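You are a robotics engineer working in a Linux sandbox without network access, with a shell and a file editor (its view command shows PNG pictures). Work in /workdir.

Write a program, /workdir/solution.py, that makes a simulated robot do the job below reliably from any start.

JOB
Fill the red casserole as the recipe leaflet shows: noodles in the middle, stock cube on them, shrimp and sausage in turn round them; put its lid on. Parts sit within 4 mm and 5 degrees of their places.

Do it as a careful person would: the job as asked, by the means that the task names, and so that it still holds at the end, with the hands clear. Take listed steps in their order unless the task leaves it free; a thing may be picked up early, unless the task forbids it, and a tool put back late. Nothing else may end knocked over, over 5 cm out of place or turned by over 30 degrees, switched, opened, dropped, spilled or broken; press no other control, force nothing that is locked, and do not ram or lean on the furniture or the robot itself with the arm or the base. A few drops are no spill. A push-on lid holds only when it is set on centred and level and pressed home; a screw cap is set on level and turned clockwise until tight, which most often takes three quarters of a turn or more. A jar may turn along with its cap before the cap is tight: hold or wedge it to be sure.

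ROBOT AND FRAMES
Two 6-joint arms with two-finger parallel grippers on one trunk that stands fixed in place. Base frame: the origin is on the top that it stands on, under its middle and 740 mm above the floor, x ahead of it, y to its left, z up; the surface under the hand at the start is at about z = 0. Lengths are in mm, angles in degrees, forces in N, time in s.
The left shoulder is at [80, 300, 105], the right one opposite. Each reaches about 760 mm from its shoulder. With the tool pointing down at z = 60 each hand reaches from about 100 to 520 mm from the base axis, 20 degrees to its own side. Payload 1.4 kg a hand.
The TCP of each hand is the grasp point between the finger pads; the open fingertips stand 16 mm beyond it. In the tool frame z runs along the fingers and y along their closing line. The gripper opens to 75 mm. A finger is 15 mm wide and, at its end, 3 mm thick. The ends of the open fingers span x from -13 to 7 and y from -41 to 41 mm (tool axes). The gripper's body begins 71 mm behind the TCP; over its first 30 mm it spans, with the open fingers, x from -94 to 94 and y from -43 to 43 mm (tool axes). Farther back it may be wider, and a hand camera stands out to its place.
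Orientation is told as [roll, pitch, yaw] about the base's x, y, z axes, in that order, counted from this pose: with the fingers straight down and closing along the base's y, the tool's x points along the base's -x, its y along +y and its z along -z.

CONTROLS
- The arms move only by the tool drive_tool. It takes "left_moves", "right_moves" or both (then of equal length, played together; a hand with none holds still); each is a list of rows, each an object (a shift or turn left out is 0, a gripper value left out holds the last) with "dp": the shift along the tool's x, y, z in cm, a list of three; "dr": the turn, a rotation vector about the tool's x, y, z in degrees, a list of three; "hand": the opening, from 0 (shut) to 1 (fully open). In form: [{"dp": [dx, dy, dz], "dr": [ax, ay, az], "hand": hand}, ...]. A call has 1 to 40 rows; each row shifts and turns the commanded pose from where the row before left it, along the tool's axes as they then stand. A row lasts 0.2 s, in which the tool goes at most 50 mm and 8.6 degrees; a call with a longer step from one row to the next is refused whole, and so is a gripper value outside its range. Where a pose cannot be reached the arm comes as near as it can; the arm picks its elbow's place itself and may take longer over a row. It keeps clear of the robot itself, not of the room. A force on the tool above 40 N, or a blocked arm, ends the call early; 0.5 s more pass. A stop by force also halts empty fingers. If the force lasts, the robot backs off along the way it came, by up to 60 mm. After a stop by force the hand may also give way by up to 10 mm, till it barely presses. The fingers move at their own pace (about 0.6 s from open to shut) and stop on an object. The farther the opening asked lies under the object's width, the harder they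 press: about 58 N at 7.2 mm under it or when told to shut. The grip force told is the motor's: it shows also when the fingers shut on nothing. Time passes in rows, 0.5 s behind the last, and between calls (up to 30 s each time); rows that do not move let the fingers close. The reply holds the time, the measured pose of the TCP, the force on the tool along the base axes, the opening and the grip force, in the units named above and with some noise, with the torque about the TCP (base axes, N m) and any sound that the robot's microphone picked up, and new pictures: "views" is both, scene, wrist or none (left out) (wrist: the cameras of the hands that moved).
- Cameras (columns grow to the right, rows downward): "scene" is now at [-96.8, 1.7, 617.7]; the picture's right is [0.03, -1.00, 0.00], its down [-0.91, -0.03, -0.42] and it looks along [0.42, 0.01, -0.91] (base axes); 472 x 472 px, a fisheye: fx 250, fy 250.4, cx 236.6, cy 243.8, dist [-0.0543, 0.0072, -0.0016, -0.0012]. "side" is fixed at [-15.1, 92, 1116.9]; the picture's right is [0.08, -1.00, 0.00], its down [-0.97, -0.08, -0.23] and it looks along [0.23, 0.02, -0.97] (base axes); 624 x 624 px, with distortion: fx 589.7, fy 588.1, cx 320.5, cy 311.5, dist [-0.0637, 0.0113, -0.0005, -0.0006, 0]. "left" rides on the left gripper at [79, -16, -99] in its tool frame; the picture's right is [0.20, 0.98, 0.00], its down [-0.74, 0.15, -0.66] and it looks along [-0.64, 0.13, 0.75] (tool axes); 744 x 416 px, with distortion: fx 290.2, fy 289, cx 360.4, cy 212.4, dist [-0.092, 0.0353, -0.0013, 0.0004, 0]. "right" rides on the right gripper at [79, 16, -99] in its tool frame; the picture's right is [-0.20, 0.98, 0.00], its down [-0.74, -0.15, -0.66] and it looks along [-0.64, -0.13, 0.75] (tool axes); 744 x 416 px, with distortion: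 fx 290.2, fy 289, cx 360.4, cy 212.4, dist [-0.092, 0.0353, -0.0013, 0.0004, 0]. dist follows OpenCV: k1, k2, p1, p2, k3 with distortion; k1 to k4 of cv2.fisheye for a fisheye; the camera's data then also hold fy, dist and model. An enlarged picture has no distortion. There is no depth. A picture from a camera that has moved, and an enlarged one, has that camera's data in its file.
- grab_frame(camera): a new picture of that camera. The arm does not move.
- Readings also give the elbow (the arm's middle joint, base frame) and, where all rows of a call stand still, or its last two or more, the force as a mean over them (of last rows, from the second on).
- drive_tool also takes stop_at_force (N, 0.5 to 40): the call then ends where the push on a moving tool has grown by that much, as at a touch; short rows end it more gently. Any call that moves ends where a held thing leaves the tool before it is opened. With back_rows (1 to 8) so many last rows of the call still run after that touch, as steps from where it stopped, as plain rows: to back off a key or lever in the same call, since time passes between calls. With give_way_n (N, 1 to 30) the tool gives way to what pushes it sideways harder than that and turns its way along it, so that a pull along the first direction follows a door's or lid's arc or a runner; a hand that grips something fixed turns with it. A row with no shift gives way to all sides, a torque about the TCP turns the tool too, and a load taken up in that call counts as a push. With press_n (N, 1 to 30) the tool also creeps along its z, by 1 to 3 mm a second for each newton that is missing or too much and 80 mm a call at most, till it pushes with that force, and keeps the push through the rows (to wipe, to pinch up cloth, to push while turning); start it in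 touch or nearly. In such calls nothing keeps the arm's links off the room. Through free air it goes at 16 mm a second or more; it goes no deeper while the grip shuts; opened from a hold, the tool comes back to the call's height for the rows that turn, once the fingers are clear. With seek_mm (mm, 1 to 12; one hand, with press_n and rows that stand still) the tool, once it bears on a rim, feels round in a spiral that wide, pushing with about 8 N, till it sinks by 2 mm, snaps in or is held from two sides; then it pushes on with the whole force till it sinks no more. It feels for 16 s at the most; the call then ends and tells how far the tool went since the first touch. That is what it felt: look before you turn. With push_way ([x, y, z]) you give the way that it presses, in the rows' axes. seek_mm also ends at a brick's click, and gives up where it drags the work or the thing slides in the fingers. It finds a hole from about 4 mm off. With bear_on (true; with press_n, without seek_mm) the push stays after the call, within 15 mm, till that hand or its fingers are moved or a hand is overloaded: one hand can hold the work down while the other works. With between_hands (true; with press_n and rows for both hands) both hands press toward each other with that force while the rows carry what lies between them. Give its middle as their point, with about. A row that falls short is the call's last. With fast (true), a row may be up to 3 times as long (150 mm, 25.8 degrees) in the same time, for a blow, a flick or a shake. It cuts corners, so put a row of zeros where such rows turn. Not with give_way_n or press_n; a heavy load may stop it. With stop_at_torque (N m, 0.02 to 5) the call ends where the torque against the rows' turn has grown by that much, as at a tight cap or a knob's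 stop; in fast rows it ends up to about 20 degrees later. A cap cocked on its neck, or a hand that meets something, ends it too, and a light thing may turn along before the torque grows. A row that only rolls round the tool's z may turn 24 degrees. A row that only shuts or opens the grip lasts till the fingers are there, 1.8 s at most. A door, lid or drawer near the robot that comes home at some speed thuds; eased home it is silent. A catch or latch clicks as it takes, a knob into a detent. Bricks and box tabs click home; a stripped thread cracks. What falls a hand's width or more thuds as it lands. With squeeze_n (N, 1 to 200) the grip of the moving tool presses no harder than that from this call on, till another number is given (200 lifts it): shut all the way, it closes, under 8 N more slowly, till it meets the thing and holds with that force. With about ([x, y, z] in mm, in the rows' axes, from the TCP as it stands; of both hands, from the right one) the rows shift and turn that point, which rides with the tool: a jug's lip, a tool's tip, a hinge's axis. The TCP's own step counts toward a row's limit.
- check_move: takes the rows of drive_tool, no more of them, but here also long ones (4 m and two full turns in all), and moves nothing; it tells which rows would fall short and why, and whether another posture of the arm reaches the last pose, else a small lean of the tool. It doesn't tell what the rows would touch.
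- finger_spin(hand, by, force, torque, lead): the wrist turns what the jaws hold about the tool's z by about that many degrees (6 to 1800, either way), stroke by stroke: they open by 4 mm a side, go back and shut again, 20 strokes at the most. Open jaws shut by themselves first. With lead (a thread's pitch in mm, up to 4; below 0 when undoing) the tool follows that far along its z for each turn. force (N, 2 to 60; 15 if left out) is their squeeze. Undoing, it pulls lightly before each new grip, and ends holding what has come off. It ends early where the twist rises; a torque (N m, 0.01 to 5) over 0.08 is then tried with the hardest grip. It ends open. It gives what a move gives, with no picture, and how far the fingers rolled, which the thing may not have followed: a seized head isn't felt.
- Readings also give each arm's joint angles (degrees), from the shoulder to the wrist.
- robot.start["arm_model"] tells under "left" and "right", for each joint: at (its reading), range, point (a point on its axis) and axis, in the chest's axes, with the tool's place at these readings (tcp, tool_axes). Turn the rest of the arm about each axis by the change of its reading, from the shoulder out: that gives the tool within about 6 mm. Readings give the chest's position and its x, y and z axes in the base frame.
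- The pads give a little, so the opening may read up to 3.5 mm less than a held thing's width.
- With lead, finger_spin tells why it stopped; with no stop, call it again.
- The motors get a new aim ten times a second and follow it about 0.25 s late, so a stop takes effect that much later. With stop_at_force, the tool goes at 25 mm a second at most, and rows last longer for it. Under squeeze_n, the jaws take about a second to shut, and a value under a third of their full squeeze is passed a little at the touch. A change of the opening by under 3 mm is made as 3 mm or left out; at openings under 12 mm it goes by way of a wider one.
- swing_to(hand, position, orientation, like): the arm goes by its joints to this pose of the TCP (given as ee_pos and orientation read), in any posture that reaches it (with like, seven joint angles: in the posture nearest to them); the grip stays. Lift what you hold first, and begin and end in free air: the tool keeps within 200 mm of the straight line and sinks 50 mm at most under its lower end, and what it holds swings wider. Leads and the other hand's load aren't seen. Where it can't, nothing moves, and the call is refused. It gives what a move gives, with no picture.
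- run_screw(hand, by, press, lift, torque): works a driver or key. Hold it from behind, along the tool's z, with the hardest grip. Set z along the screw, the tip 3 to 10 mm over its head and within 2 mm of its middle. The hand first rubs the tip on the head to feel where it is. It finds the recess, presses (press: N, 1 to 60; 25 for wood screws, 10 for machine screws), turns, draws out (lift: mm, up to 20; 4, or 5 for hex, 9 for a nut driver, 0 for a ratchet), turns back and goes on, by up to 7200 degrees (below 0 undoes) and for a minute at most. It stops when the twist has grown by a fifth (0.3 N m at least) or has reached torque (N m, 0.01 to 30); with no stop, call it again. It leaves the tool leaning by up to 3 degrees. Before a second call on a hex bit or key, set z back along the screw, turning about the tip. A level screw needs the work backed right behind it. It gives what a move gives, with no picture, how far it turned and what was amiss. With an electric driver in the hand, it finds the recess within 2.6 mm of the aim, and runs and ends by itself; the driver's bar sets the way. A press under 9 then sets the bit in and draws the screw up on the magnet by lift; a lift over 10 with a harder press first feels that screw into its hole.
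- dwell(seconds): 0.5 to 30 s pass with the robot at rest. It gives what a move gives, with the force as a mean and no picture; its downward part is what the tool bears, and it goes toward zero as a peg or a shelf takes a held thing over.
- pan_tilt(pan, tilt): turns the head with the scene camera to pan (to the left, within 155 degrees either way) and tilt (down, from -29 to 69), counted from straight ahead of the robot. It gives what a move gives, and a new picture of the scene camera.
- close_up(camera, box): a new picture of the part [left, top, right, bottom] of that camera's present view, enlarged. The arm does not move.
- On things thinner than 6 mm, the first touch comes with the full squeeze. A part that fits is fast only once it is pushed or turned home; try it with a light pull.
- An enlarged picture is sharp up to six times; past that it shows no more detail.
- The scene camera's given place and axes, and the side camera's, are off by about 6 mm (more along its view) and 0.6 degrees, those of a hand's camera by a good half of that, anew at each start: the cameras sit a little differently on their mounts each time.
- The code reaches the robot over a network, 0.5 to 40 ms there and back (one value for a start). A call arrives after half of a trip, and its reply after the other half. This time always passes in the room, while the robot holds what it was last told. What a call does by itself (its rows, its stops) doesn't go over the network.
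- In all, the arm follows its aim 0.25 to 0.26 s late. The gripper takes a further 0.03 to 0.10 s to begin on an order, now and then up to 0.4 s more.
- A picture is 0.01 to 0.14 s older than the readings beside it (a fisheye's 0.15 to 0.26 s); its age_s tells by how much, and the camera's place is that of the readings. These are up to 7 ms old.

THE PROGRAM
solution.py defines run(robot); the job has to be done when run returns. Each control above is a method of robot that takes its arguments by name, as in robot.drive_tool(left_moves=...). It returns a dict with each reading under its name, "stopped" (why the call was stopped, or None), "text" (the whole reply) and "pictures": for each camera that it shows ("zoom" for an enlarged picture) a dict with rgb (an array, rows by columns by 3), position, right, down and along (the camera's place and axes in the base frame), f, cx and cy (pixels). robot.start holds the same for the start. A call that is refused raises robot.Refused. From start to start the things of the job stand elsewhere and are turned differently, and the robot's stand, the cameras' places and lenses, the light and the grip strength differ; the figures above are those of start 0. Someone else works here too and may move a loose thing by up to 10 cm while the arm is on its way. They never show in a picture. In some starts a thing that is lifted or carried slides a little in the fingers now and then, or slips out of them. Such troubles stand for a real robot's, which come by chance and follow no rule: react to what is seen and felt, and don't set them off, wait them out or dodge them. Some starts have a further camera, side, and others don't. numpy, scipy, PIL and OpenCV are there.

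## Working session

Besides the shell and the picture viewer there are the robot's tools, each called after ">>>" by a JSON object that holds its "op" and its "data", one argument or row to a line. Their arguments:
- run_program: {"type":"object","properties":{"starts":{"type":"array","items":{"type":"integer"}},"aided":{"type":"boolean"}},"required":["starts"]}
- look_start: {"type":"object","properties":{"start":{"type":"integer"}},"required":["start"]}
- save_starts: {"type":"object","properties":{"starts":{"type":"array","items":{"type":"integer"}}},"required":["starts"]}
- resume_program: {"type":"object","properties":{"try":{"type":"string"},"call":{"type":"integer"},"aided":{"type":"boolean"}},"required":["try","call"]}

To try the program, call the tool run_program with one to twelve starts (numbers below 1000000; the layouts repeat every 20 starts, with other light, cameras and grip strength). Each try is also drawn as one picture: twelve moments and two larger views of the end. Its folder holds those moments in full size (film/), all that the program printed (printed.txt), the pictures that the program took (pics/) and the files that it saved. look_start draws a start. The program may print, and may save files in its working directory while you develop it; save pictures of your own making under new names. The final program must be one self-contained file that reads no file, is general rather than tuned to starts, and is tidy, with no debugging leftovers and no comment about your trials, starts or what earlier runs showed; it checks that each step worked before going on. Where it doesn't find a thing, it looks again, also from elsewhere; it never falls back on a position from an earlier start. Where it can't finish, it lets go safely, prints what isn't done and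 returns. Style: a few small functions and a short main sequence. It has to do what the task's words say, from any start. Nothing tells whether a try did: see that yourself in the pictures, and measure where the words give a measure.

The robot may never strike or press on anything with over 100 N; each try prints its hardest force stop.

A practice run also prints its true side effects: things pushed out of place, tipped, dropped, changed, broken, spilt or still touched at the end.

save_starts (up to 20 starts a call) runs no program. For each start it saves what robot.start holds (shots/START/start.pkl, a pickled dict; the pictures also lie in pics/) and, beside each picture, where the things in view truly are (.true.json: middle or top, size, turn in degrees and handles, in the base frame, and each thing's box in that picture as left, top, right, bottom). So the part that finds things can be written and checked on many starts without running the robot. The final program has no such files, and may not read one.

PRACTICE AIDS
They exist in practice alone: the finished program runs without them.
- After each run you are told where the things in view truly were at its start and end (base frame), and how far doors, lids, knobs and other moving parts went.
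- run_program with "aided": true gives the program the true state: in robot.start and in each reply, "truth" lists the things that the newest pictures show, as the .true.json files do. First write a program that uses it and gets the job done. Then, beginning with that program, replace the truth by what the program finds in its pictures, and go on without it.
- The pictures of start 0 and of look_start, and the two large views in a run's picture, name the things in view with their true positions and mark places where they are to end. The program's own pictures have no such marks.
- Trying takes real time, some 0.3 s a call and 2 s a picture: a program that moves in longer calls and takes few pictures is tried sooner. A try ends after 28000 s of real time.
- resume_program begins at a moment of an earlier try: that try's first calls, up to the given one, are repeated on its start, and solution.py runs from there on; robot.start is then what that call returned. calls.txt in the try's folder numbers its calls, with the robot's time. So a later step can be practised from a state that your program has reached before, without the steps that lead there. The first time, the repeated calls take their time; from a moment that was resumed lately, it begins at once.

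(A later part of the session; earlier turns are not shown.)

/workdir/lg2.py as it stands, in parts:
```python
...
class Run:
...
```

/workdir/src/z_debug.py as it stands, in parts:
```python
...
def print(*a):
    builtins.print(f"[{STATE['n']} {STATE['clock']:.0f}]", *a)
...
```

```bash
cd /workdir && ls runs | tail -30 && ls runs/019_start0 && cat runs/019_start2/printed.txt | cut -c1-200 && cat lg2.py t24.py t22.py x_self.py ed.py b.sh build.sh
```

```text
008_start26
008_start27
008_start28
008_start29
009_start30
009_start31
009_start32
009_start33
009_start34
009_start35
009_start36
009_start37
009_start38
009_start39
010_start0
011_start1
012_start1
012_start2
012_start3
013_start1
014_start1
015_start14
016_start1
016_start2
017_start1
017_start2
018_start1
019_start0
019_start1
019_start2
calls.pkl
calls.txt
film
film.png
log.pkl
pics
printed.txt
solution.py
[26 40] cal left 10 [0.1 0.5] [[19.8, 5.9, -3.5, 0.1, -0.8, 0.0], [-0.3, 3.0, 4.4, -0.2, -0.0, -0.0], [1.5, 0.8, -1.4, 3.4, 2.7, -3.9]]
[49 77] cal right 7 [0.1 0.4] [[22.9, 3.3, -2.1, -0.1, -0.8, 0.0], [-1.6, -2.3, 3.3, -0.2, 0.1, 0.3], [0.3, 0.4, -0.5, 2.7, 0.6, -0.4]]
[56 86] 
[56 86]  move noodle block [416. -54.  21.] left 7 -> [383. 178.  17.] 0.0
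[58 92]   size noodle block [ 3.  -0.8 -0.2] 0.92
[63 103]   hover noodle block False [ 0.1  0.3 -1.2 -0.   0.   0.1] tilt 0.0 q 0.75 cost 5 tool 12.0
[70 111]   grip 43.1 of 46.0 left 0.7
[73 118]   held [-1.2  2.7 -0.1 -0.6  0.1 -0.7] 0.87 43.1
[74 118]   ring [ 0.1 -0.6  0.2  0.  -0.1  0. ] 48 [ 0.1 -0.6  0.2  0.  -0.1  0. ] 48
[77 122]   down, left 0.5 [ 0.3  0.3  0.4 -0.2  0.1  0. ]
[83 132]   ring [ 0.5 -0.2 -0.4  0.  -0.1 -0.1] 74 [ 0.5 -0.2 -0.4  0.2  0.1  0.9] 81
[83 132] no1.24
[83 132]  move noodle block [378. 177.  17.] left 4 -> [383. 178.  17.] 0.0
[85 134]   size noodle block [ 0.7 -1.3 -0.4] 0.84
[90 143]   hover noodle block False [-0.2  0.4 -1.  -0.   0.   0.1] tilt 0.0 q 0.72 cost 5 tool 12.0
[94 148]   grip 43.1 of 46.0 left 0.9
[97 153]   held [-1.   2.6 -1.2 -1.3 -0.9 -0.8] 0.85 43.1
[98 153]   ring [ 0.4  1.   0.   0.1 -0.1 -0. ] 48 [ 0.4  1.1 -0.   0.2 -0.2 -0.8] 49
[102 158]   down, left 1.1 [-0.2 -0.1 -0.7 -1.1  0.6 -0.1]
[108 168]   ring [ 0.3 -0.3 -0.1  0.1 -0.1 -0.1] 73 [ 0.3 -0.3 -0.2  0.2  0.2  0.9] 79
[108 168] no1.06
[108 168]  move noodle block [378. 178.  17.] left 4 -> [383. 178.  17.] 0.0
[110 170]   size noodle block [ 0.7 -1.3 -0.3] 0.86
[115 179]   hover noodle block False [-0.2  0.2 -1.2 -0.   0.   0. ] tilt 0.0 q 0.72 cost 4 tool 12.0
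[119 184]   grip 43.1 of 46.0 left 1.4
[122 190]   held [-0.7  2.7 -0.9 -1.6 -0.7 -1.2] 0.85 43.7
[123 190]   ring [ 0.6  0.7 -0.2  0.1 -0.2  0. ] 49 [ 0.6  0.8 -0.2  0.2 -0.3  0. ] 49
[127 195]   down, left 0.5 [ 0.4  0.1  0.3 -0.3 -0.3 -0. ]
[133 204]   ring [ 0.5 -0.4 -0.2  0.  -0.1 -0.1] 74 [ 0.5 -0.4 -0.3  0.2  0.2  0.9] 82
[138 209] no0.63
[138 209]  move noodle block [501. -53.  21.] right 28 -> [383. 121.  17.] 0.0
[140 214]   size noodle block [-1.5 -1.7 -0.3] 0.91
[146 224]   hover noodle block False [-0.2  0.4 -0.2 -0.  -0.  -0.1] tilt 0.0 q 0.68 cost 25 tool 20.0
[152 231]   grip 43.3 of 46.0 left 0.6
[155 239]   held [ 1.4  3.5 -0.7 -1.  -0.2  0.4] 0.75 43.1
[156 239]   ring [-0.1  1.1  2.1  0.1  0.1  0. ] 45 [-0.2  1.1  2.1  0.1  0.1  0. ] 45
[169 255]   down, left 1.4 [ 0.7  1.2  0.2  0.1 -0.4 -0. ]
[175 270]   ring [ 0.9 -0.1  0.1  0.1 -0.1 -0.2] 72 [ 0.9 -0.1  0.1  0.2  0.1  0.9] 79
[175 270] no0.61 no1.94
[175 270]  push left [23.  0.] 7.7 7.0
[194 302]   ring [ 0.5 -0.3 -0.   0.  -0.1  0.1] 68 [ 0.5 -0.2 -0.   0.2  0.2  0.9] 80
[194 302] no0.82 no0.95
[194 302]  push left [-23.   0.] 2.4 7.0
[210 329]   ring [ 0.4  0.1  0.1  0.  -0.1  0.1] 71 [0.4 0.2 0.1 0.2 0.2 0.9] 81
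[215 333] no0.76 no0.25
[215 333]  move shrimp [338. -30.  17.] left 18 -> [355. 230.  12.] 0.0
[217 340]   size shrimp [-1.4  0.9  0.1] 0.91
[223 348]   hover shrimp False [-0.3 -0.1  0.8 -0.  -0.  -1.5] tilt 0.0 q 0.86 cost 17 tool 0.0
[232 358]   grip 38.8 of 41.7 left 1.7
[235 364]   held [ 0.5  0.4 -0.6  1.  -0.4 -1.1] 0.85 38.8
[236 364]   ring [-0.3 -0.3 -0.1 -0.1  0.2 -0. ] 81 [-0.3 -0.3 -0.1 -0.1  0.2 -0.1] 81
[242 372]   down, left 0.8 [ 0.5  0.5  0.8  0.3  0.3 -0.2]
[248 383]   ring [ 0.2 -0.6 -0.5  0.  -0.1  0.1] 71 [ 0.1 -0.5 -0.6  0.2  0.2  1. ] 81
[253 388] no0.84 no0.24 sh0.48
[253 388]  move shrimp [274.  -3.  17.] left 29 -> [459. 182.  12.] 0.0
[255 393]   size shrimp [ 0.4 -0.7  0.2] 0.89
[260 402]   hover shrimp False [ 0.1  0.  -0.4 -0.  -0.   0.6] tilt 0.0 q 0.82 cost 28 tool 41.0
[270 412]   grip 38.8 of 41.7 left 2.4
[273 419]   held [ 1.9  1.  -1.9 -8.  -2.1 -0.6] 0.53 38.2
[274 419]   ring [ 0.7  0.7  0.6  0.  -0.  -0. ] 50 [ 0.7  0.5  0.6  0.1 -0.1  1.6] 50
[279 425]   down, left 0.4 [ 0.2 -0.4  0.6 -0.6 -0.1 -0.1]
[285 435]   ring [ 0.6 -0.7 -0.5  0.1 -0.1 -0.2] 73 [ 0.6 -0.7 -0.5  0.1  0.1  0.9] 81
[285 435] no0.88 no0.27 sh0.58 sh0.92
[285 435]  push left [ -0. -45.] 3.4 7.0
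[305 470]   ring [ 0.4 -0.5 -0.4  0.  -0.1  0.1] 69 [ 0.3 -0.4 -0.4  0.2  0.2  1. ] 80
[305 470] no0.72 no0.28 sh0.63 sh0.87
[305 470]  move shrimp [456. 183.  13.] right 25 -> [459. 182.  12.] 0.0
[309 480]   size shrimp [5.4 1.7 0.2] 0.88
[316 495]   hover shrimp False [-0.2  0.3 -1.3 -0.  -0.  -0.1] tilt 0.0 q 0.56 cost 44 tool 47.0
[320 501]   grip 38.2 of 41.7 left 0.9
[321 504] STOP stopped in row 7 (right hand): the held thing left the tool; the commanded pose is now the measured one [] [59.2 50.6 36.1 45.  33.9 37.4] [58.6 60.  34.6 47.2 31.8 38.5]
[321 504] Looking again: the right arm was stopped: stopped in row 7 (right hand): the held thing left the tool; the commanded pose is now the measured one
[340 531]   ring [ 0.9  0.1  0.   0.1 -0.1 -0.2] 78 [ 0.9  0.2 -0.1  0.2  0.2  0.9] 84
[340 531] no0.70 no0.33 sh0.70 sh1.10
[340 531]  move shrimp [455. 183.  13.] right 24 -> [459. 182.  12.] 0.0
[344 542]   size shrimp [3.4 0.  0.1] 0.89
[352 558]   hover shrimp False [-0.2  0.3 -1.1 -0.  -0.  -0.3] tilt 0.0 q 0.55 cost 27 tool 47.0
[357 564]   grip 39.0 of 41.7 left 1.2
[360 570]   held [ 2.2  0.6 -0.5 -1.5 -0.4 -0.4] 0.74 39.0
[361 570]   ring [-0.4 -0.   0.6 -0.  -0.  -0. ] 40 [-0.5 -0.6  0.7  0.  -0.1 -0. ] 41
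[374 586]   down, left 1.4 [-0.7 -0.9 -0.6 -0.6  0.3  0.2]
[380 602]   ring [ 0.9  0.1  0.3  0.1 -0.1 -0.1] 80 [0.8 0.2 0.2 0.2 0.2 0.9] 87
[380 602] no0.74 no0.46 sh0.67 sh1.42
[380 602]  move shrimp [455. 186.  13.] right 25 -> [459. 182.  12.] 0.0
[384 614]   size shrimp [5.3 1.7 0.2] 0.88
[391 629]   hover shrimp False [-0.2  0.3 -1.1 -0.  -0.  -0.1] tilt 0.0 q 0.33 cost 45 tool 47.0
[391 629] Looking again: the shrimp is not where it was
[399 643]   ring [ 0.8  0.2  0.1  0.  -0.1  0. ] 70 [0.8 0.3 0.  0.2 0.2 1. ] 84
[399 643] no0.71 no0.44 sh0.66 sh1.38
[399 643]  move shrimp [455. 185.  13.] right 55 -> [459. 182.  12.] 0.0
[403 656]   size shrimp [4.7 1.1 0.1] 0.89
[412 673]   hover shrimp False [-0.3  0.3 -1.3 -0.  -0.  -0.2] tilt 0.0 q 0.45 cost 69 tool 47.0
[421 684]   grip 39.0 of 41.7 left 1.1
[424 690]   held [ 2.4  0.2 -1.5 -1.  -1.  -0.3] 0.69 39.0
[425 690]   ring [-0.7  0.3  1.4  0.   0.  -0. ] 47 [-0.7 -0.1  1.5  0.  -0.  -0. ] 44
[428 695]   down, left 0.9 [-0.1  0.3 -0.4 -0.4  0.  -0.1]
[434 711]   ring [ 0.6  0.1  0.2  0.  -0.1  0.1] 70 [0.5 0.2 0.1 0.2 0.2 0.9] 84
[434 711] no0.71 no0.43 sh0.64 sh1.15
[434 711]  move shrimp [455. 184.  13.] right 24 -> [459. 182.  12.] 0.0
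[438 722]   size shrimp [4.4 0.9 0.1] 0.9
[446 737]   hover shrimp False [-0.   0.2 -0.6 -0.  -0.  -0.1] tilt 0.0 q 0.51 cost 32 tool 47.0
[454 746]   grip 38.6 of 41.7 left 2.1
[457 753]   held [ 2.1  0.4 -1.1 -0.8 -0.1 -0.4] 0.61 38.6
[458 753]   ring [-0.6  0.   0.6 -0.   0.  -0. ] 41 [-0.7 -0.7  0.8 -0.   0.  -0. ] 41
[465 762]   down, left 0.7 [-0.2  0.2 -0.2 -0.1 -0.2 -0.2]
[471 777]   ring [ 1.   0.   0.2  0.  -0.1  0. ] 70 [1.  0.1 0.2 0.2 0.1 0.9] 81
[471 777] no0.72 no0.45 sh0.70 sh1.33
[471 777]  move shrimp [455. 184.  13.] right 24 -> [459. 182.  12.] 0.0
[475 789]   size shrimp [4.7 1.  0.2] 0.89
[483 803]   hover shrimp False [-0.3  0.3 -1.2 -0.  -0.  -0.2] tilt 0.0 q 0.47 cost 33 tool 47.0
[492 815]   grip 38.6 of 41.7 left 0.4
[495 822]   held [ 2.8  1.4 -0.9 -4.4 -3.7 -0.4] 0.66 38.4
[496 822]   ring [-0.8  0.5  1.5  0.   0.  -0. ] 42 [-0.9 -0.4  1.8 -0.  -0.  -0. ] 43
[508 836]   down, left 1.1 [ 0.1 -0.6 -0.4 -0.2 -0.1 -0.1]
[514 852]   ring [ 0.7  0.2  0.2  0.  -0.1  0.1] 70 [0.7 0.3 0.1 0.2 0.1 0.9] 80
[514 852] no0.74 no0.48 sh0.70 sh1.82
[514 852]  move shrimp [452. 185.  13.] left 26 -> [459. 182.  12.] 0.0
[516 855]   size shrimp [ 0.4 -1.  -0.1] 0.89
[524 866]   hover shrimp False [-0.1  0.  -0.7 -0.   0.   0.3] tilt 0.0 q 0.88 cost 26 tool 41.0
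[533 876]   grip 38.8 of 41.7 left 2.7
[536 881]   held [ 0.4  1.3  0.2 -1.   1.7 -0.4] 0.74 38.8
[537 881]   ring [-1.   0.2  0.6  0.1  0.1 -0. ] 47 [-1.2 -0.1  0.6  0.1 -0.  -0.3] 48
[543 889]   down, left 0.6 [-0.2  0.6  0.4 -0.   0.7  0.1]
[549 898]   ring [ 0.6 -0.2 -0.4  0.  -0.1  0.1] 69 [ 0.6 -0.2 -0.4  0.2  0.2  1. ] 81
[554 902] no0.73 no0.46 sh0.68 sh0.63
[554 902]  move shrimp [ 341. -102.   17.] right 40 -> [180. -36.   8.] 0.0
[557 914]   size shrimp [-2.  -0.1  0.2] 0.89
[562 926]   hover shrimp False [ 0.4  0.1 -0.8 -0.  -0.  -1. ] tilt 0.0 q 0.85 cost 39 tool 0.0
[565 930]   grip 38.4 of 42.7 left 0.9
[568 937]   held [-0.9 -0.1 -0.   0.2 -1.6 -0.4] 0.86 38.4
[571 941]   down, left 0.8 [ 0.7 -0.4  0.4 -0.4  0.4  0. ]
[579 951] no0.73 no0.46 sh0.68 sh0.63
[579 951]  move shrimp [209.  24.   8.] left 18 -> [307. 126.  12.] 0.0
[581 956]   size shrimp [ 4.  -2.8  0.1] 0.89
[588 966]   hover shrimp False [-0.2 -0.   0.  -0.  -0.  -1.3] tilt 0.0 q 0.84 cost 17 tool 0.0
[598 976]   grip 39.1 of 41.7 left 1.6
[601 982]   held [ 0.3  1.2 -0.8  1.1 -1.3 -1.8] 0.86 39.0
[602 982]   ring [ 0.7 -0.   0.2  0.1 -0.1 -0. ] 72 [ 0.7  0.1  0.3  0.1 -0.1 -0. ] 72
[606 988]   down, left 1.0 [-0.2  0.  -0.5 -0.4 -0.7  0.3]
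[612 997]   ring [ 0.4 -0.7 -0.2  0.1 -0.1 -0.1] 72 [ 0.4 -0.6 -0.3  0.2  0.2  0.9] 78
[612 997] no0.72 no0.91 sh0.70 sh0.72 sh0.17
[612 997]  push left [23.  0.] 3.4 8.0
[632 1030]   ring [ 0.4  0.3 -0.   0.  -0.1  0.1] 69 [ 0.4  0.4 -0.1  0.2  0.2  1. ] 81
[637 1034] no0.43 no0.63 sh0.64 sh0.65 sh0.21
[637 1034]  move shrimp [ 424. -144.   17.] right 48 -> [315. -96.  16.] 0.0
[640 1042]   size shrimp [ 1.4 -0.8  0.1] 0.89
[645 1054]   hover shrimp False [ 0.1  0.3 -1.9 -0.  -0.  -1.3] tilt 0.0 q 0.84 cost 46 tool 0.0
[656 1065]   grip 38.8 of 42.7 left 1.5
[659 1072]   held [-1.1 -1.   0.1 -0.3 -1.5  0.1] 0.87 38.8
[662 1076]   down, left 0.7 [-0.1 -0.3 -0.   0.3 -0.3  0.1]
[670 1087] no0.43 no0.63 sh0.64 sh0.65 sh0.21
[670 1087]  move shrimp [314. -97.  17.] left 30 -> [411.  78.  12.] 0.0
[672 1094]   size shrimp [ 3.1 -2.   0.2] 0.9
[678 1104]   hover shrimp False [ 0.5  0.1  0.8 -0.  -0.   0.9] tilt 0.0 q 0.61 cost 29 tool 41.0
[687 1113]   grip 39.0 of 41.7 left 0.7
[690 1120]   held [ 0.6 -0.  -0.2 -0.5  0.2 -0.7] 0.82 39.0
[691 1120]   ring [ 0.6  0.3  0.9 -0.  -0.   0. ] 48 [ 0.7  0.3  0.9 -0.  -0.   0.9] 49
[699 1129]   down, left 0.7 [-0.4  0.5  0.2 -0.5  0.7  0.3]
[705 1140]   ring [ 1.5 -0.7  0.3  0.  -0.1  0.1] 72 [ 1.4 -0.7  0.3  0.2  0.1  0.9] 84
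[710 1145] no0.42 no0.62 sh0.58 sh0.62 sh0.20 sh0.30
[710 1145]  move sausage [253. -58.  23.] left 11 -> [411. 225.  19.] 0.0
[712 1154]   size sausage [ 0.7 -0.6  0. ] 0.98
[719 1164]   hover sausage False [ 0.  -0.2  0.6  0.  -0.   6.1] tilt 0.0 q 0.86 cost 11 tool 0.0
[724 1170]   grip 32.1 of 33.4 left 0.9
[727 1178]   held [-2.7 -0.4 -1.4 -0.2 -0.3  0. ] 0.95 32.1
[728 1178]   ring [-0.1 -0.1  0.1 -0.1  0.2  0. ] 82 [-0.3 -0.1  0.1 -0.1  0.3  0. ] 82
[738 1189]   down, left 2.4 [-0.8  1.4  2.4  0.2  0.9 -0.1]
[744 1201]   ring [ 0.2 -0.6 -0.5  0.1 -0.1 -0.2] 77 [ 0.2 -0.5 -0.5  0.2  0.2  1. ] 85
[749 1205] no0.79 no0.40 sh0.67 sh0.71 sh0.24 sh0.31 sa0.11
[749 1205]  move sausage [ 340. -164.   23.] left 12 -> [454. 125.  19.] 0.0
[751 1213]   size sausage [-1.4  0.4  0. ] 0.99
[752 1216] STOP None ['left hand out of reach, approached as far as the arm can: row 5 (row 5: joint 4 at its end (1 is at the shoulder); short by 4.0 mm and 5.0 degrees)'] [-66.4  54.6  27.8  73.7 -2
[752 1216] Looking again: the left arm was stopped: it fell short
[759 1226]   ring [ 0.7 -0.3 -0.1  0.  -0.1  0.1] 64 [ 0.7 -0.2 -0.   0.1  0.1  1. ] 77
[759 1226] no0.90 no0.42 sh0.72 sh0.65 sh0.16 sh0.28 sa0.07
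[759 1226]  move sausage [628. -64.  14.] right 18 -> [454. 125.  19.] 0.0
[763 1238]   size sausage [ 1.5 -0.3  0. ] 0.95
[771 1250]   hover sausage False [ 0.3  0.5 -0.9  0.   0.   1.9] tilt 0.0 q 0.68 cost 18 tool 41.0
[774 1255]   grip 31.9 of 33.4 left 1.2
[777 1262]   held [-1.  -0.1 -2.8 -1.8  3.1 -0. ] 0.83 31.9
[778 1262]   ring [ 0.   1.9  2.4  0.1  0.1 -0. ] 36 [-0.4  1.6  2.7  0.   0.1  0.1] 35
[783 1269]   down, left 0.5 [ 0.2 -0.6  0.8 -0.6 -0.6  0.1]
[789 1283]   ring [ 0.8  0.   0.1  0.  -0.1  0.1] 65 [0.8 0.1 0.1 0.1 0.1 1.1] 75
[794 1288] no0.92 no0.42 sh0.69 sh0.61 sh0.18 sh0.28 sa0.08 sa0.40
[794 1288]  move sausage [ 339. -163.   23.] left 18 -> [354.  82.  19.] 0.0
[796 1295]   size sausage [1.  0.3 0. ] 0.98
[806 1312]   hover sausage False [ 0.1 -0.1 -0.3  0.  -0.   5.6] tilt 0.0 q 0.79 cost 18 tool 34.0
[815 1322]   grip 33.1 of 33.4 left 0.6
[818 1329]   held [-1.2  0.7 -1.7  0.4  1.1 -0. ] 0.86 33.1
[819 1329]   ring [ 0.6  0.3  0.8  0.  -0.   0. ] 49 [ 0.5  0.3  0.9 -0.   0.   0. ] 49
[824 1336]   down, left 0.5 [ 0.5  0.2  0.5 -0.  -0.3 -0.3]
[830 1348]   ring [ 1.3 -0.2  0.4  0.1 -0.1 -0.2] 72 [ 1.3 -0.2  0.3  0.2  0.1  0.9] 78
[830 1348] no0.83 no0.42 sh0.70 sh0.71 sh0.20 sh0.33 sa0.16 sa0.49 sa0.72
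[830 1348]  move sausage [353.  80.  19.] left 15 -> [354.  82.  19.] 0.0
[832 1351]   size sausage [-0.5 -0.8  0. ] 0.99
[840 1365]   hover sausage False [ 0.   0.1 -1.6  0.   0.  -1.2] tilt 0.0 q 0.8 cost 17 tool 35.0
[846 1373]   grip 32.1 of 33.4 left 1.0
[849 1378]   held [ 0.9 -1.1  1.2 -0.1 -1.3 -0. ] 0.58 32.1
[850 1378]   ring [ 0.5 -1.   0.4 -0.  -0.  -0. ] 48 [ 0.5 -1.   0.4 -0.   0.  -0. ] 48
[853 1383]   down, left 0.3 [-0.1  0.2  0.5 -0.5  0.1 -0.1]
[859 1394]   ring [ 1.7 -0.   0.4  0.  -0.1  0.1] 68 [1.7 0.1 0.4 0.2 0.1 0.9] 79
[864 1399] no0.88 no0.46 sh0.65 sh0.61 sh0.17 sh0.29 sa0.11 sa0.42 sa0.61
[864 1399]  move sausage [ 679. -179.   14.] right 26 -> [312. 182.  19.] 0.0
[867 1405]   size sausage [-1.3 -0.6  0. ] 0.93
[873 1418]   hover sausage False [ 0.6 -0.  -1.1  0.   0.  -0.1] tilt 0.0 q 0.88 cost 26 tool 42.0
[884 1430]   grip 32.9 of 33.4 left 1.3
[887 1441]   held [ 0.4  0.3 -1.   1.9  0.7  0.1] 0.78 31.5
[888 1441]   ring [-2.4 -0.5  1.1 -0.1  0.  -0.1] 35 [-1.4  1.   2.  -0.1  0.  -0.7] 37
[901 1457]   down, left 4.1 [ 0.8  4.4  0.1  0.8 -0.3  0.1]
[907 1473]   ring [ 0.7  0.1 -0.1  0.  -0.1  0.1] 67 [ 0.6  0.2 -0.1  0.2  0.2  1.1] 78
[907 1473] no0.89 no0.43 sh0.65 sh0.63 sh0.22 sh0.25 sa0.10 sa0.42 sa0.62 sa1.44
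[907 1473]  move sausage [310. 177.  19.] left 17 -> [312. 182.  19.] 0.0
[909 1477]   size sausage [-0.4 -1.4  0.1] 0.98
[916 1487]   hover sausage False [ 0.   0.2  1.2  0.  -0.  -1.3] tilt 0.0 q 0.6 cost 21 tool 0.0
[921 1494]   grip 32.1 of 33.4 left 0.3
[924 1499]   held [-0.1  0.4  0.1 -0.  -0.1 -0. ] 0.67 32.1
[925 1499]   ring [-0.  -0.3 -0.3 -0.  -0.1  0.4] 84 [-0.1 -0.3 -0.3 -0.1 -0.1  0.7] 85
[930 1506]   down, left 0.8 [ 0.  -0.1  1.3  0.1  0.1 -0.2]
[936 1515]   ring [ 0.4 -0.2 -0.4  0.  -0.1  0.1] 73 [ 0.4 -0.1 -0.5  0.2  0.2  1. ] 83
[941 1519] no0.87 no0.48 sh0.65 sh0.63 sh0.19 sh0.27 sa0.11 sa0.42 sa0.61 sa0.07
[941 1519]  move stock cube [ 494. -186.   18.] right 11 -> [383. 154.  38.] 0.0
[944 1527]   size stock cube [-0.2  0.   0.1] 0.97
[950 1538]   hover stock cube False [ 0.1  0.2  1.9  0.   0.  -0.3] tilt 0.0 q 0.93 cost 11 tool 28.0
[954 1542]   grip 20.3 of 21.0 left 1.2
[957 1550]   held [-1.  -1.3 -1.8  0.5  1.6 -0. ] 0.85 20.3
[958 1550]   ring [-1.2 -0.2  0.1  0.1  0.3 -0.1] 60 [-1.2 -0.2  0.1  0.2  0.4 -0.2] 60
[961 1555]   down, left 1.0 [-0.4  0.2 -0.5  0.3  0.5  0.2]
[967 1571]   ring [ 0.5 -0.1  0.4  0.  -0.1  0.1] 67 [ 0.5 -0.   0.3  0.1  0.1  1.2] 79
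[967 1571] no0.89 no0.47 sh0.67 sh0.65 sh0.21 sh0.26 sa0.10 sa0.42 sa0.61 sa0.07 st0.28
[972 1575]  move lid [318. 414.  52.] left 4 -> [383. 154. 113.] 0.0
[974 1581]   size lid [-2.4  2.9  0. ] 0.99
[981 1592]   hover lid False [ 0.  -0.2  0.5  0.   0.  -6.5] tilt 0.0 q 0.65 cost 4 tool 12.0
[987 1598]   grip 35.3 of 34.0 left 0.7
[990 1604]   held [-2.6 -1.   3.9  0.3  1.  -0. ] 0.78 35.3
[991 1604]   ring [ 0.3  0.7  0.4  0.  -0.1 -0. ] 55 [ 0.3  0.8  0.4  0.  -0.1 -0. ] 55
[1005 1617]   down, left 5.7 [-2.5  2.7  5.   0.7  1.5  0.2]
[1012 1629] (array([[  0. ,   1. ,   0. , 387. ],
       [ -1. ,   0. ,  -0. , 154.8],
       [ -0. ,  -0. ,   1. , 119.6],
       [  0. ,   0. ,   0. ,   1. ]]), np.float64(0.8862896547170735))
[1012 1629] The casserole is filled and its lid is on.
[1013 1633] cpu 83 pot [382.9 153.8   0. ] -89.37463381284061
from lg import *
KN['casserole lid']=KNOB
def kind_of(kd):
    k={k.name:k for k in (NOODLES,SHRIMP,SAUSAGE,CUBE,KNOB,HOLED_ROUND,PEPPER)}[kd[0]]
    return POSTURES[k][1] if kd[1] else k
class Run:
    def __init__(s,name):
        s.dir=f'/workdir/runs/{name}';s.log=pickle.load(open(s.dir+'/log.pkl','rb'));s.by={l['n']:l for l in s.log}
        for l,f in zip(s.log,sorted(glob.glob(s.dir+'/pics/*_zoom.png'),key=lambda f:int(f.split('/')[-1].split('_')[0]))): l['file']=f
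        s.pot0=[l['pot'] for l in s.log if l['pot'] is not None][0]
        T=[t for l in s.log for t in (l['truth'] or []) if t['name']=='red casserole']
        if T: P=shift(*T[0]['centre'][:2])@turn('z',T[0]['yaw']);P=min(P@turn('z',[0,180]),key=lambda p:difference(p,s.pot0)[1]);s.T=shift(*(s.pot0-P)[:3,3])   # truth -> program frame (shift only)
        if T: s.Tr=s.pot0@inv(P)
    def view(s,n):
        l=s.by[n];rgb=cv2.imread(l['file'])[...,::-1]
        st=cv2.imread(f"{s.dir}/pics/000_{l.get('arm') or 'scene'}.png")[...,::-1];st=st[st.min(2)>40]
        return View(dict(neutral=np.median(np.log(st+12.)@WARM),rgb=rgb,f=l['focal'],cx=l['centre'][0],cy=l['centre'][1]),l['pose'],[apply(l['tool'],f) for f in fingers(l['opening'])] if l.get('arm') else [])
    def truth(s,n,rot=True):
        return [(KN[t['name']],(s.Tr if rot else s.T)@shift(*t['centre'])@turn('z',t['yaw']),t['tilt']) for t in s.by[n]['truth'] if t['name'] in KN]
    def scene(s,n):
        l=s.by[n];sc=Scene.__new__(Scene);sc.pot,sc.board,sc.lid=l['pot'],l['board'],l['lid'];sc.things=[Thing(kind_of(k),p) for k,p in l['things']];sc.walls=[];return sc
def rebuild(R):
    sc=Scene.__new__(Scene);l=R.log[3];sc.pot=R.pot0;wide=R.view(R.log[2]['n']);sc.things=[]
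    sc.find_board_and_lid(wide);sc.walls,sc.depth=find_leaflets(wide,sc.pot,sc.board);return sc,wide
# placement error budget
from lg2 import *
for name in sys.argv[1:]:
    R=Run(name);C,N=pickle.load(open(R.dir+'/calls.pkl','rb'));C={c[0]:c for c in C}
    print(name)
    for e in N:
        if e['tag']!='down': continue
        pot=R.pot0
        if norm((e['goal']-pot)[:2,3])>110: continue
        def tr(n):
            T=[t for t in (C[n][3] or []) if t['name'] in KN and KN[t['name']].name==e['kind']]
            Ps=[(R.Tr@shift(*t['centre'])@turn('z',t['yaw'])@shift(z=23*(e['kind']=='lid')),t['tilt']) for t in T]
            return min(Ps,key=lambda p:norm((p[0]-e['goal'])[:3,3])) if Ps else None
        k=KK.get(e['kind'],KNOB)
        def rel(P):
            P=nearest_alike(k,P,e['goal']);return np.r_[(inv(e['tool'][:3,:3]@np.eye(3))@(P-e['goal'])[:3,3])*0+(P-e['goal'])[:3,3],0 if k.turns>4 else heading(inv(e['goal'])@P)]
        bel=inv(e['error'])@e['tool']@e['hold']
        n=e['n'];a=tr(n);nxt=min(l['n'] for l in R.log if l['n']>n);b=tr(nxt)
        y=e['tool'][:2,1];x=e['tool'][:2,0]/norm(e['tool'][:2,0])
        d=(b[0]-bel)[:2,3] if b else np.zeros(2)
        print(f"{n:4d} {e['kind'][:6]:6s} {e['arm'][0]} tilt{slant(e['tool']@DOWN):3.0f} believed",rel(bel),'true held',rel(a[0]) if a else None,a and a[1],'after',rel(b[0]) if b else None,'after-believed tool xy',np.array([d@x,d@y]))
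from t11 import *
import re,collections
D=pickle.load(open('runs/018_start1/log.pkl','rb'))
print(collections.Counter(re.sub(r'[\d.]+','#',re.sub(r'row [\d, ]+\(','(',d['text']))[:110] for d in D).most_common(8))
B=[]
for d in D:
    m=re.search(r"\(row (\d+): the arm would meet the robot's body; short by ([\d.]+)",d['text'])
    if m and int(m[1])>1:
        k=int(m[1])-1;P=d['P'][k].copy();way=(d['P'][0]-d['P'][1])[:3,3]/5;P[:3,3]+=way*min(float(m[2]),10);B.append((d['arm'],d['target'],P))
pickle.dump(B,open('bound.pkl','wb'))
if __name__=='__main__':
  for name,target in (('right',(60,-300)),('left',(60,-300)),('right',(0,0))):
    a=mkarm(name);pts,m=hand_points(a,75);rows=[]
    for n,t,P in B:
        if n==name and t==target:
            W=apply(P,pts);d=np.min([s.distance(W) for s in STAND],0);i=d.argmin();rows.append(np.r_[d[i],pts[i],norm(W[i,:2]-target),W[i,2],np.degrees(np.arctan2(W[i,1]-target[1],W[i,0]-target[0]))])
    rows=np.array(rows);print(name,target,len(rows),np.percentile(rows[:,0],[0,5,25,50,75,95,100]))
    print(rows[np.argsort(-rows[:,0])][::max(1,len(rows)//22)].round())
import pickle
def run(robot):
    arms=[Arm(robot,'left'),Arm(robot,'right')];out=[];rng=np.random.default_rng(1)
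    for a in arms: a.follow([a.parked*[0,1,1,1,1,1],a.parked])
    for a,target,count in ((arms[1],(60,-300),420),(arms[0],(60,-300),160),(arms[1],(0,0),70)):
        a.follow([np.array([0,0,80,75,0,0.])]);a.follow([np.array([-60 if a.name=='left' else 30,0,80,75,0,0.])])
        here=forward(a.origin,a.aim);n=0
        while n<count:
            az=rng.uniform(-20,110) if target[1] else rng.uniform(-90,10)
            z=rng.uniform(10,150);R=turn('z',rng.uniform(0,360))@turn('y',180+rng.uniform(-47,30))@turn('x',rng.uniform(-12,12))
            r=np.arange(250,50,-5.)[:39]
            P=shift(target[0]+r*np.cos(np.radians(az)),target[1]+r*np.sin(np.radians(az)),z)@R
            q=inverse(a.origin,P);ok=np.nan_to_num(np.minimum(q-LOWEST,HIGHEST-q).min(-1),nan=-9)>0
            k=len(r) if ok.all() else ok.argmin()
            if k<24 or difference(here,P[0])[1]>150: continue
            P=np.concatenate([here[None],P[:k]])
            rows=[{'dp':list(m[:3]/10),'dr':list(m[3:])} for m in (untwist(x) for x in inv(P[:-1])@P[1:])]
            try: t=robot.check_move(**{a.name+'_moves':rows})['text']
            except robot.Refused as e: t='REFUSED '+str(e)
            out.append(dict(arm=a.name,target=target,P=P[1:],text=t,other=arms[arms.index(a)-1].aim));n+=1
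        a.follow([np.array([0,0,80,75,0,0.]),a.parked])
    pickle.dump(out,open('log.pkl','wb'));print(out[0]['text']);print(out[1]['text'])
def sub(f,a,b,n=1):
    f='/workdir/src/'+f if '/' not in f else f
    s=open(f).read();assert s.count(a)>=1,(f,a);open(f,'w').write(s.replace(a,b) if n==0 else s.replace(a,b,n))
def between(f,a,b,new):
    f='/workdir/src/'+f if '/' not in f else f
    s=open(f).read();i=s.index(a);j=s.index(b,i) if b else len(s);open(f,'w').write(s[:i]+new+s[j:])
#!/bin/bash
cd /workdir; ./build.sh src/[a-i]_*.py src/z_debug.py && python3 -m pyflakes solution.py 2>/dev/null | grep -v "redefinition\|multiple"; date
#!/bin/bash
# usage: build.sh extra-files...   (core parts + given files -> solution.py)
cd /workdir; cat "$@" > solution.py; python3 -c "import ast;ast.parse(open('solution.py').read())"
```

View /workdir/start0/pics/000_side.png

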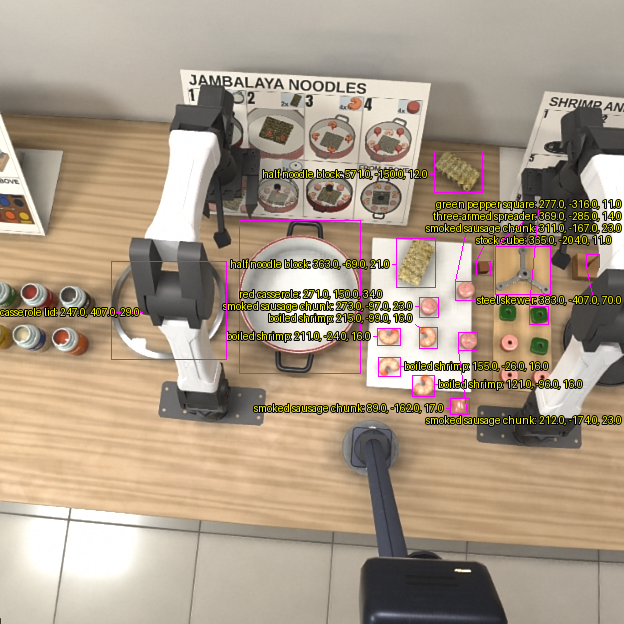

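```bash
cd /workdir && cat lg.py t17.py t18.py; python3 t24.py 019_start0 019_start1 019_start2 | cut -c1-210
```

```text
import pickle,sys,time,glob
for f in('a_geometry','b_arm','c_casserole','d_things','e_sight','f_plan','g_scene','h_moves','i_main'): exec(compile(open(f'/workdir/src/{f}.py').read(),f'src/{f}.py','exec'))
np.set_printoptions(precision=1,suppress=True,linewidth=170)
KN={'boiled shrimp':SHRIMP,'smoked sausage chunk':SAUSAGE,'half noodle block':NOODLES,'stock cube':CUBE}
KK={k.name:k for k in KN.values()}
def load(*runs):
    out=[]
    for r in runs:
        for i,l in enumerate(pickle.load(open(f'/workdir/runs/{r}/log.pkl','rb'))['log']):
            l['id']=f"{r[:3]}.{r.split('start')[1]}:{i}";d=l['v']
            l['view']=View(dict(rgb=d['rgb'],f=d['focal'],cx=d['centre'][0],cy=d['centre'][1]),d['pose'],[apply(l['tool'],f) for f in fingers(l['opening'])] if l.get('tool') is not None else [])
            if l.get('kind'):
                T=[t for t in l['truth'] if t['name'] in KN and KN[t['name']].name==l['kind']]
                if T:
                    t=min(T,key=lambda t:norm(t['centre']-l['at']));l['P']=shift(*t['centre'])@turn('z',t['yaw']);l['tilt']=t['tilt']
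            out.append(l)
    return out
def sheet(ims,cols,w,h,name='v/a.png'):
    rows=[]
    for r in range(0,len(ims),cols):
        row=[]
        for n,im in ims[r:r+cols]:
            im=np.nan_to_num(im).clip(0,255).astype(np.uint8)
            if im.ndim==2: im=np.dstack([im]*3)
            k=min(w/im.shape[1],h/im.shape[0]);t=np.zeros((h,w,3),np.uint8);m=cv2.resize(im,None,fx=k,fy=k,interpolation=cv2.INTER_AREA)[:h,:w];t[:m.shape[0],:m.shape[1]]=m
            cv2.putText(t,n,(3,12),0,.42,(0,0,255),1);row.append(t)
        while len(row)<cols: row.append(np.zeros((h,w,3),np.uint8))
        rows.append(np.hstack(row))
    cv2.imwrite(name,np.vstack(rows)[...,::-1])
def draw(v,kind,P,pad=None,im=None,marks=True):
    if im is None: im=(v.rgb*np.where(v.clear,1,.6)[...,None]).astype(np.uint8)
    p,a,o=outline(kind,inv(P)@v.pose);px=v.pixels(apply(P,p))
    for x in px: cv2.circle(im,tuple(np.round(x*8).astype(int)),8,(0,0,255),-1,cv2.LINE_AA,3)
    if marks:
        m,n=sight_outline(v,tone(v,kind),kind,P,2.5)
        for x in m[2][:,:2]*v.focal+v.centre: cv2.circle(im,tuple(np.round(x*8).astype(int)),7,(0,255,0),-1,cv2.LINE_AA,3)
    if pad:
        lo=np.clip(px.min(0)-pad,0,None).astype(int);hi=(px.max(0)+pad).astype(int);im=im[lo[1]:hi[1],lo[0]:hi[0]]
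    return im
from lg2 import *
R=Run('017_start1')
print(untwist(R.Tr))
for l in R.log:
    if 'inspect' in l['by']:
        n=l['n'];v=R.view(n);sc=R.scene(n)
        pot,marks=fit_casserole(v,sc.pot,6,[2,2,1,.3,.3,.3]);v.pose=inv(pot@inv(sc.pot))@v.pose
        out=[]
        for k,P,tilt in R.truth(n):
            if sc.inside(P[:3,3]):
                pose,q=fit_thing([v],k,P,[4,4,.4,.3,.3,6],7)
                e=inv(sc.pot)@pose-inv(sc.pot)@P
                out.append(f"{k.name[:2]}{e[0,3]:.1f},{e[1,3]:.1f},{(heading(pose)-heading(P)+180)%360-180:.0f}")
        print(n,l['arm'][0],(inv(sc.pot)@v.pose)[:3,3].round(),' '.join(out))
print('final truth vs recipe')
for k,P,tilt in R.truth(n):
    if sc.inside(P[:3,3]):
        pl=min(sc.pot@dict(RECIPE)[k],key=lambda p:norm((p-P)[:3,3]));print(k.name,(inv(sc.pot)@P-inv(sc.pot)@pl)[:3,3],heading(inv(pl)@nearest_alike(k,P,pl)).round(1))
from lg2 import *
R=Run(sys.argv[1]);ims=[]
for n in map(int,sys.argv[2:]):
    l=R.by[n];v=R.view(n)
    T=R.truth(n);at=l['at'] if l.get('at') is not None else l['pot'][:3,3]
    k,P,tilt=min(T,key=lambda t:norm(t[1][:3,3]-at))
    if tilt>50: k=POSTURES[k][1]
    ims.append((f'{n} {k.name} tilt {tilt}',draw(v,k,P)));ims.append(('tone',tone(v,k)*255*np.where(v.clear,1,.5)))
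sheet(ims,4,400,300)
019_start0
  85 noodle r tilt 14 believed [-0.1  0.7  0.2 -0. ] true held [-1.   0.8  3.  -1. ] 2 after [-1.   0.8  0.  -2. ] after-believed tool xy [0.9 0.1]
 148 noodle l tilt  2 believed [ 0.3 -0.1  1.5 -0. ] true held [-3.  -1.9  6.   0. ] 2 after [-2.  -1.9  0.  -1. ] after-believed tool xy [ 2.3 -1.7]
 216 shrimp l tilt  1 believed [-0.8 -1.3  1.2  0.1] true held [-1.4 -1.7  1.5  4. ] 3 after [-1.4 -1.7 -0.5  4. ] after-believed tool xy [ 0.6 -0.3]
 251 shrimp l tilt  1 believed [ 0.1 -0.5  0.9 -0.3] true held [-1.7 -0.6  1.5  3. ] 2 after [-1.7 -0.6 -0.5  3. ] after-believed tool xy [ 0.2 -1.8]
 284 shrimp l tilt  3 believed [ 0.1 -0.4  0.2  0.1] true held [-1.7  0.4  1.5  2. ] 2 after [-1.7  0.4 -0.5  2. ] after-believed tool xy [ 1.2 -1.6]
 320 shrimp r tilt  3 believed [ 0.2 -0.  -0.4  0. ] true held [-2.3 -0.4  0.5  3. ] 2 after [-1.3  0.6 -0.5 -1. ] after-believed tool xy [-0.9  1.3]
 410 shrimp l tilt  1 believed [ 0.3 -0.3 -0.2 -0.1] true held [-0.4 -0.7  0.5  1. ] 2 after [-0.4 -0.7 -0.5  1. ] after-believed tool xy [ 0.8 -0.2]
 446 shrimp l tilt 40 believed [-0.9  0.6  0.6  0.1] true held [-1.6  0.7  1.5  1. ] 1 after [-1.6  0.7 -0.5  1. ] after-believed tool xy [0.7 0.2]
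 490 shrimp r tilt 41 believed [ 0.2 -0.  -0.6 -0. ] true held [ 1.4 -1.3  1.5 -1. ] 1 after [ 1.4 -1.3 -0.5 -1. ] after-believed tool xy [-0.9 -1.4]
 522 sausag r tilt  2 believed [1.  0.1 0.6 0. ] true held [0.3 1.  2.  0. ] 2 after [1.3 1.  0.  0. ] after-believed tool xy [-1.  -0.1]
 552 sausag r tilt 34 believed [ 0.8  0.  -0.3  0. ] true held [-0.3  1.   4.   0. ] 1 after [-0.3  1.   0.   0. ] after-believed tool xy [-0.7  1.3]
 589 sausag r tilt 37 believed [-0.8  0.1  1.9  0. ] true held [ 0.  -1.7  8.   0. ] 2 after [ 1.  -1.7  0.   0. ] after-believed tool xy [-2.2 -1.3]
 798 sausag l tilt  0 believed [ 0.7 -0.2  0.7  0. ] true held [ 2.  -1.3  0.   0. ] 180 after [ 2.  -1.3  0.   0. ] after-believed tool xy [-1.3 -1.1]
 869 stock  r tilt 13 believed [ 0.2 -0.1 -0.7 -0. ] true held [-2.  -1.   0.5 -1. ] 1 after [-2.  -1.   0.5 -1. ] after-believed tool xy [-2.2  0.9]
 910 lid    l tilt 12 believed [-1.6  0.2  3.4  0. ] true held [ 2. -1.  0.  0.] 0 after [ 2.  2. -1.  0.] after-believed tool xy [-2.2  3.3]
019_start1
  82 noodle r tilt 13 believed [-0.8 -0.1  0.2 -0.1] true held [-2.2 -0.2  2.  -0. ] 1 after [-2.2 -0.2  0.  -0. ] after-believed tool xy [ 1.3 -0.1]
 110 noodle l tilt 12 believed [-0.6  0.6 -0.5  0.1] true held [-6.2 -0.2  3.  -0. ] 3 after [-6.2  0.8  0.  -0. ] after-believed tool xy [5.5 0.1]
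 135 noodle l tilt 12 believed [ 0.3  0.2 -0.6 -0. ] true held [-5.2 -0.2  2.  -0. ] 2 after [-5.2 -0.2  0.  -0. ] after-believed tool xy [ 5.5 -0.5]
 158 noodle l tilt 12 believed [ 0.1 -0.3  0.6  0. ] true held [-4.2 -1.2  3.   1. ] 3 after [-5.2 -0.2  0.   1. ] after-believed tool xy [ 5.2 -0. ]
 183 noodle l tilt 11 believed [-0.2  0.2  0.3  0.1] true held [-5.2 -0.2  3.   1. ] 3 after [-5.2 -0.2  0.   1. ] after-believed tool xy [ 5.  -0.5]
 208 noodle l tilt 12 believed [ 0.3 -0.3 -0.3 -0. ] true held [-4.2 -1.2  2.   1. ] 2 after [-4.2 -0.2  0.   1. ] after-believed tool xy [ 4.4 -0. ]
 234 noodle l tilt 12 believed [-0.4  0.6  0.2 -0. ] true held [-6.2 -0.2  3.  -0. ] 3 after [-5.2  0.8  0.  -0. ] after-believed tool xy [4.8 0.1]
 257 noodle l tilt 12 believed [ 0.2 -0.  -0.2  0.1] true held [-4.2 -0.2  3.   1. ] 2 after [-4.2 -0.2  0.   1. ] after-believed tool xy [ 4.4 -0.3]
 297 noodle r tilt 13 believed [-0.3 -0.9 -0.1 -0.1] true held [-1.1  0.2  1.  -0. ] 1 after [-0.2  3.2  0.   1. ] after-believed tool xy [-0.   4.1]
 428 shrimp l tilt  2 believed [ 0.1 -0.4 -0.1 -0.1] true held [ 0.6 -0.5  0.5  2. ] 2 after [-0.4 -0.5 -0.5  2. ] after-believed tool xy [-0.  -0.5]
 459 shrimp r tilt  2 believed [ 0.7  0.2  0.4 -0. ] true held [2.4 0.5 0.5 2. ] 2 after [ 2.4  0.5 -0.5  2. ] after-believed tool xy [-0.  -1.8]
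 493 shrimp r tilt 42 believed [ 0.6 -0.2 -0.5 -0. ] true held [2.5 1.4 0.5 1. ] 2 after [ 3.5  1.4 -0.5  1. ] after-believed tool xy [-3.2  1.2]
 564 shrimp l tilt  2 believed [-0.4 -0.1  2.1 -0.2] true held [ 0.5 -1.4  1.5  2. ] 2 after [ 0.5 -1.4 -0.5  2. ] after-believed tool xy [-0.7 -1.4]
 617 sausag r tilt 36 believed [-0.  -0.1 -0.9  0. ] true held [-2.8  2.1  3.   0. ] 3 after [-1.8  2.1  0.   0. ] after-believed tool xy [-1.6  2.3]
 646 sausag r tilt 40 believed [-0.1 -0.3 -0.5  0. ] true held [-0.8 -1.9  3.   0. ] 1 after [-0.8 -1.9  0.   0. ] after-believed tool xy [1.7 0.1]
 737 sausag r tilt 36 believed [0.5 0.2 1.5 0. ] true held [2.1 0.8 4.  0. ] 1 after [2.1 0.8 0.  0. ] after-believed tool xy [-1.3  1. ]
 772 sausag l tilt 46 believed [0.4 0.3 0.7 0. ] true held [-1.9  1.8  3.   0. ] 12 after [ 2.1 -0.2  0.   0. ] after-believed tool xy [-1.7 -0. ]
 811 sausag r tilt  1 believed [-0.5 -0.8  0.1  0. ] true held [ 0.8 -4.1  3.   0. ] 1 after [ 0.8 -4.1  0.   0. ] after-believed tool xy [ 3.2 -1.4]
 903 sausag r tilt  3 believed [-0.5  0.6 -0.2  0. ] true held [-0.2  0.9  1.   0. ] 3 after [-0.2  0.9  0.   0. ] after-believed tool xy [-0.3 -0.3]
019_start2
  77 noodle l tilt 12 believed [ 0.3 -0.3  0.4  0. ] true held [-5.  -0.9  4.  -0. ] 1 after [-5.  -0.9  0.  -0. ] after-believed tool xy [ 5.3 -0.4]
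 102 noodle l tilt 12 believed [-0.1  0.2 -0.7 -0.1] true held [-4.   0.2  1.  -0. ] 2 after [-4.   0.2  0.   1. ] after-believed tool xy [3.9 0.1]
 127 noodle l tilt 13 believed [ 0.2 -0.4  0.3 -0. ] true held [-2.  -0.8  2.   1. ] 2 after [-2.  -0.8  0.   1. ] after-believed tool xy [ 2.2 -0.3]
 169 noodle r tilt 21 believed [ 1.2 -0.7  0.2 -0. ] true held [-0.   0.8  3.   0. ] 1 after [1.  1.9 0.  0. ] after-believed tool xy [0.2 2.6]
 242 shrimp l tilt  1 believed [ 0.5  0.5  0.8 -0.2] true held [-1.7  0.4  0.5  2. ] 2 after [-1.7  0.4 -0.5  2. ] after-believed tool xy [ 0.3 -2.1]
 279 shrimp l tilt 49 believed [-0.4 -0.2  0.6 -0.1] true held [-1.6  1.7  2.5  0. ] 6 after [-2.6  0.7 -0.5  1. ] after-believed tool xy [2.  1.2]
 374 shrimp r tilt 47 believed [-0.9  0.7 -0.6  0.2] true held [-2.6  3.7  2.5  2. ] 1 after [-2.6  3.7 -0.5  2. ] after-believed tool xy [1.2 3.2]
 428 shrimp r tilt 48 believed [ 0.3  0.1 -0.4 -0.1] true held [-2.6  1.7  3.5  2. ] 1 after [-2.6  2.7 -0.5  3. ] after-believed tool xy [2.4 3.1]
 465 shrimp r tilt 48 believed [ 0.2  0.2 -0.2 -0.2] true held [-3.6  2.7  1.5  2. ] 0 after [-3.6  2.7 -0.5  2. ] after-believed tool xy [3.3 3.1]
 508 shrimp r tilt 51 believed [-0.6 -0.1 -0.4 -0.1] true held [-5.6  2.6  1.5  2. ] 2 after [-5.6  2.6 -0.5  2. ] after-believed tool xy [4.6 3.7]
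 543 shrimp l tilt 42 believed [0.6 0.2 0.4 0.1] true held [0.4 2.7 1.5 1. ] 1 after [ 0.4  2.7 -0.5  1. ] after-believed tool xy [-0.3  2.5]
 606 shrimp l tilt  1 believed [-0.  -0.2 -0.5  0.3] true held [-0.4  0.3  0.5  1. ] 2 after [-0.4  0.3 -0.5  1. ] after-believed tool xy [0.2 0.6]
 699 shrimp l tilt 40 believed [ 0.4 -0.5  0.2  0.3] true held [ 0.7 -1.4  1.5  0. ] 1 after [ 0.7 -2.4 -0.5  0. ] after-believed tool xy [-2. -0.]
 738 sausag l tilt  2 believed [1.6 0.4 2.4 0. ] true held [ 0.7 -1.   2.   0. ] 1 after [-0.3 -1.   0.   0. ] after-believed tool xy [-1.8 -1.5]
 783 sausag r tilt 45 believed [ 0.2 -0.6  0.8  0. ] true held [-0.   0.3  6.   0. ] 4 after [1.  1.3 0.  0. ] after-believed tool xy [-0.8  1.9]
 824 sausag l tilt 36 believed [ 0.1 -0.5  0.5  0. ] true held [-1.7 -1.   4.   0. ] 2 after [-1.7 -1.   0.   0. ] after-believed tool xy [-0.9 -1.6]
 853 sausag l tilt 33 believed [0.2 0.  0.5 0. ] true held [0.3 2.  3.  0. ] 9 after [-1.7  3.   0.   0. ] after-believed tool xy [ 2.6 -2.5]
 901 sausag r tilt 45 believed [-2.9 -3.4  0.1  0. ] true held [-1.9 -5.3  3.   0. ] 3 after [-1.9 -5.3  0.   0. ] after-believed tool xy [1.5 1.2]
 930 sausag l tilt  1 believed [ 0.  -0.1  1.3  0. ] true held [ 0.  -0.3  0.   0. ] 1 after [ 0.  -0.3  0.   0. ] after-believed tool xy [ 0.  -0.2]
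 961 stock  r tilt 29 believed [-0.2 -0.4 -0.5  0.2] true held [-1.  -1.  -0.5  0. ] 3 after [-1.  -0.   0.5  0. ] after-believed tool xy [-0.4  0.8]
1005 lid    l tilt 11 believed [-0.8  3.6  5.   0. ] true held [5.  2.1 4.  0. ] 3 after [5.  2.1 4.  0. ] after-believed tool xy [-5.8  1.5]
```

```bash
cd /workdir && cat > /tmp/q.py <<'E'
import sys;sys.path.insert(0,'/workdir')
from lg2 import *
R=Run('019_start2')
for n in (73,360,424,777,818,990):
    l=R.by[n];print(n,l['arm'],'tool',l['tool'][:3,3],'x',l['tool'][:3,0].round(2),'z',l['tool'][:3,2].round(2),'cam',l['pose'][:3,3],l['motors'], l['mount'][:3,3])
E
python3 /tmp/q.py; python3 t18.py 019_start2 73 360 424 777 818 849; cat start0/pics/000_left.json
```

```text
73 left tool [379.2 179.3 123.4] x [-1.  -0.  -0.2] z [ 0.2  0.  -1. ] cam [287.  161.9 202.8] [-23.6   9.9  93.2  62.8  -7.4 -18.6] [ 78.9 -16.6 -98.4]
360 right tool [447.1 177.  108.8] x [-0.7 -0.1 -0.7] z [ 0.7  0.1 -0.7] cam [322.1 167.1 116.3] [58.7 59.5 25.6 55.7 32.4 38.1] [  78.8   15.1 -100.8]
424 right tool [448.8 178.2 106.6] x [-0.7 -0.1 -0.7] z [ 0.7  0.1 -0.7] cam [323.8 168.  112.7] [58.8 59.2 27.1 54.1 32.9 37.6] [  78.8   15.1 -100.8]
777 right tool [448.6 128.3 129.8] x [-0.7  0.  -0.7] z [ 0.7  0.  -0.7] cam [324.6 139.2 146.2] [55.5 52.3 32.  62.6 32.4 47.3] [  78.8   15.1 -100.8]
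818 left tool [358.   88.3 131.7] x [ 0.2  0.8 -0.6] z [-0.1 -0.5 -0.8] cam [368.7 204.1 171.8] [-30.5  10.   93.2  63.4  30.1  75. ] [ 78.9 -16.6 -98.4]
990 left tool [376.1 154.9 151.6] x [-0.8  0.5 -0.1] z [ 0.1 -0.1 -1. ] cam [292.6 184.7 236.8] [-28.8  15.7  79.8  73.6  -2.    7.1] [ 78.9 -16.6 -98.4]
{"position": [319.8, 277.7, 215.2], "right": [-0.2054, 0.9784, -0.0218], "down": [0.7392, 0.1697, 0.6517], "along": [0.6414, 0.1178, -0.7581], "f": 290.2, "cx": 360.4, "cy": 212.4, "fy": 289.0, "dist": [-0.092, 0.0353, -0.0013, 0.0004, 0], "model": "radial", "age_s": 0.036}
```

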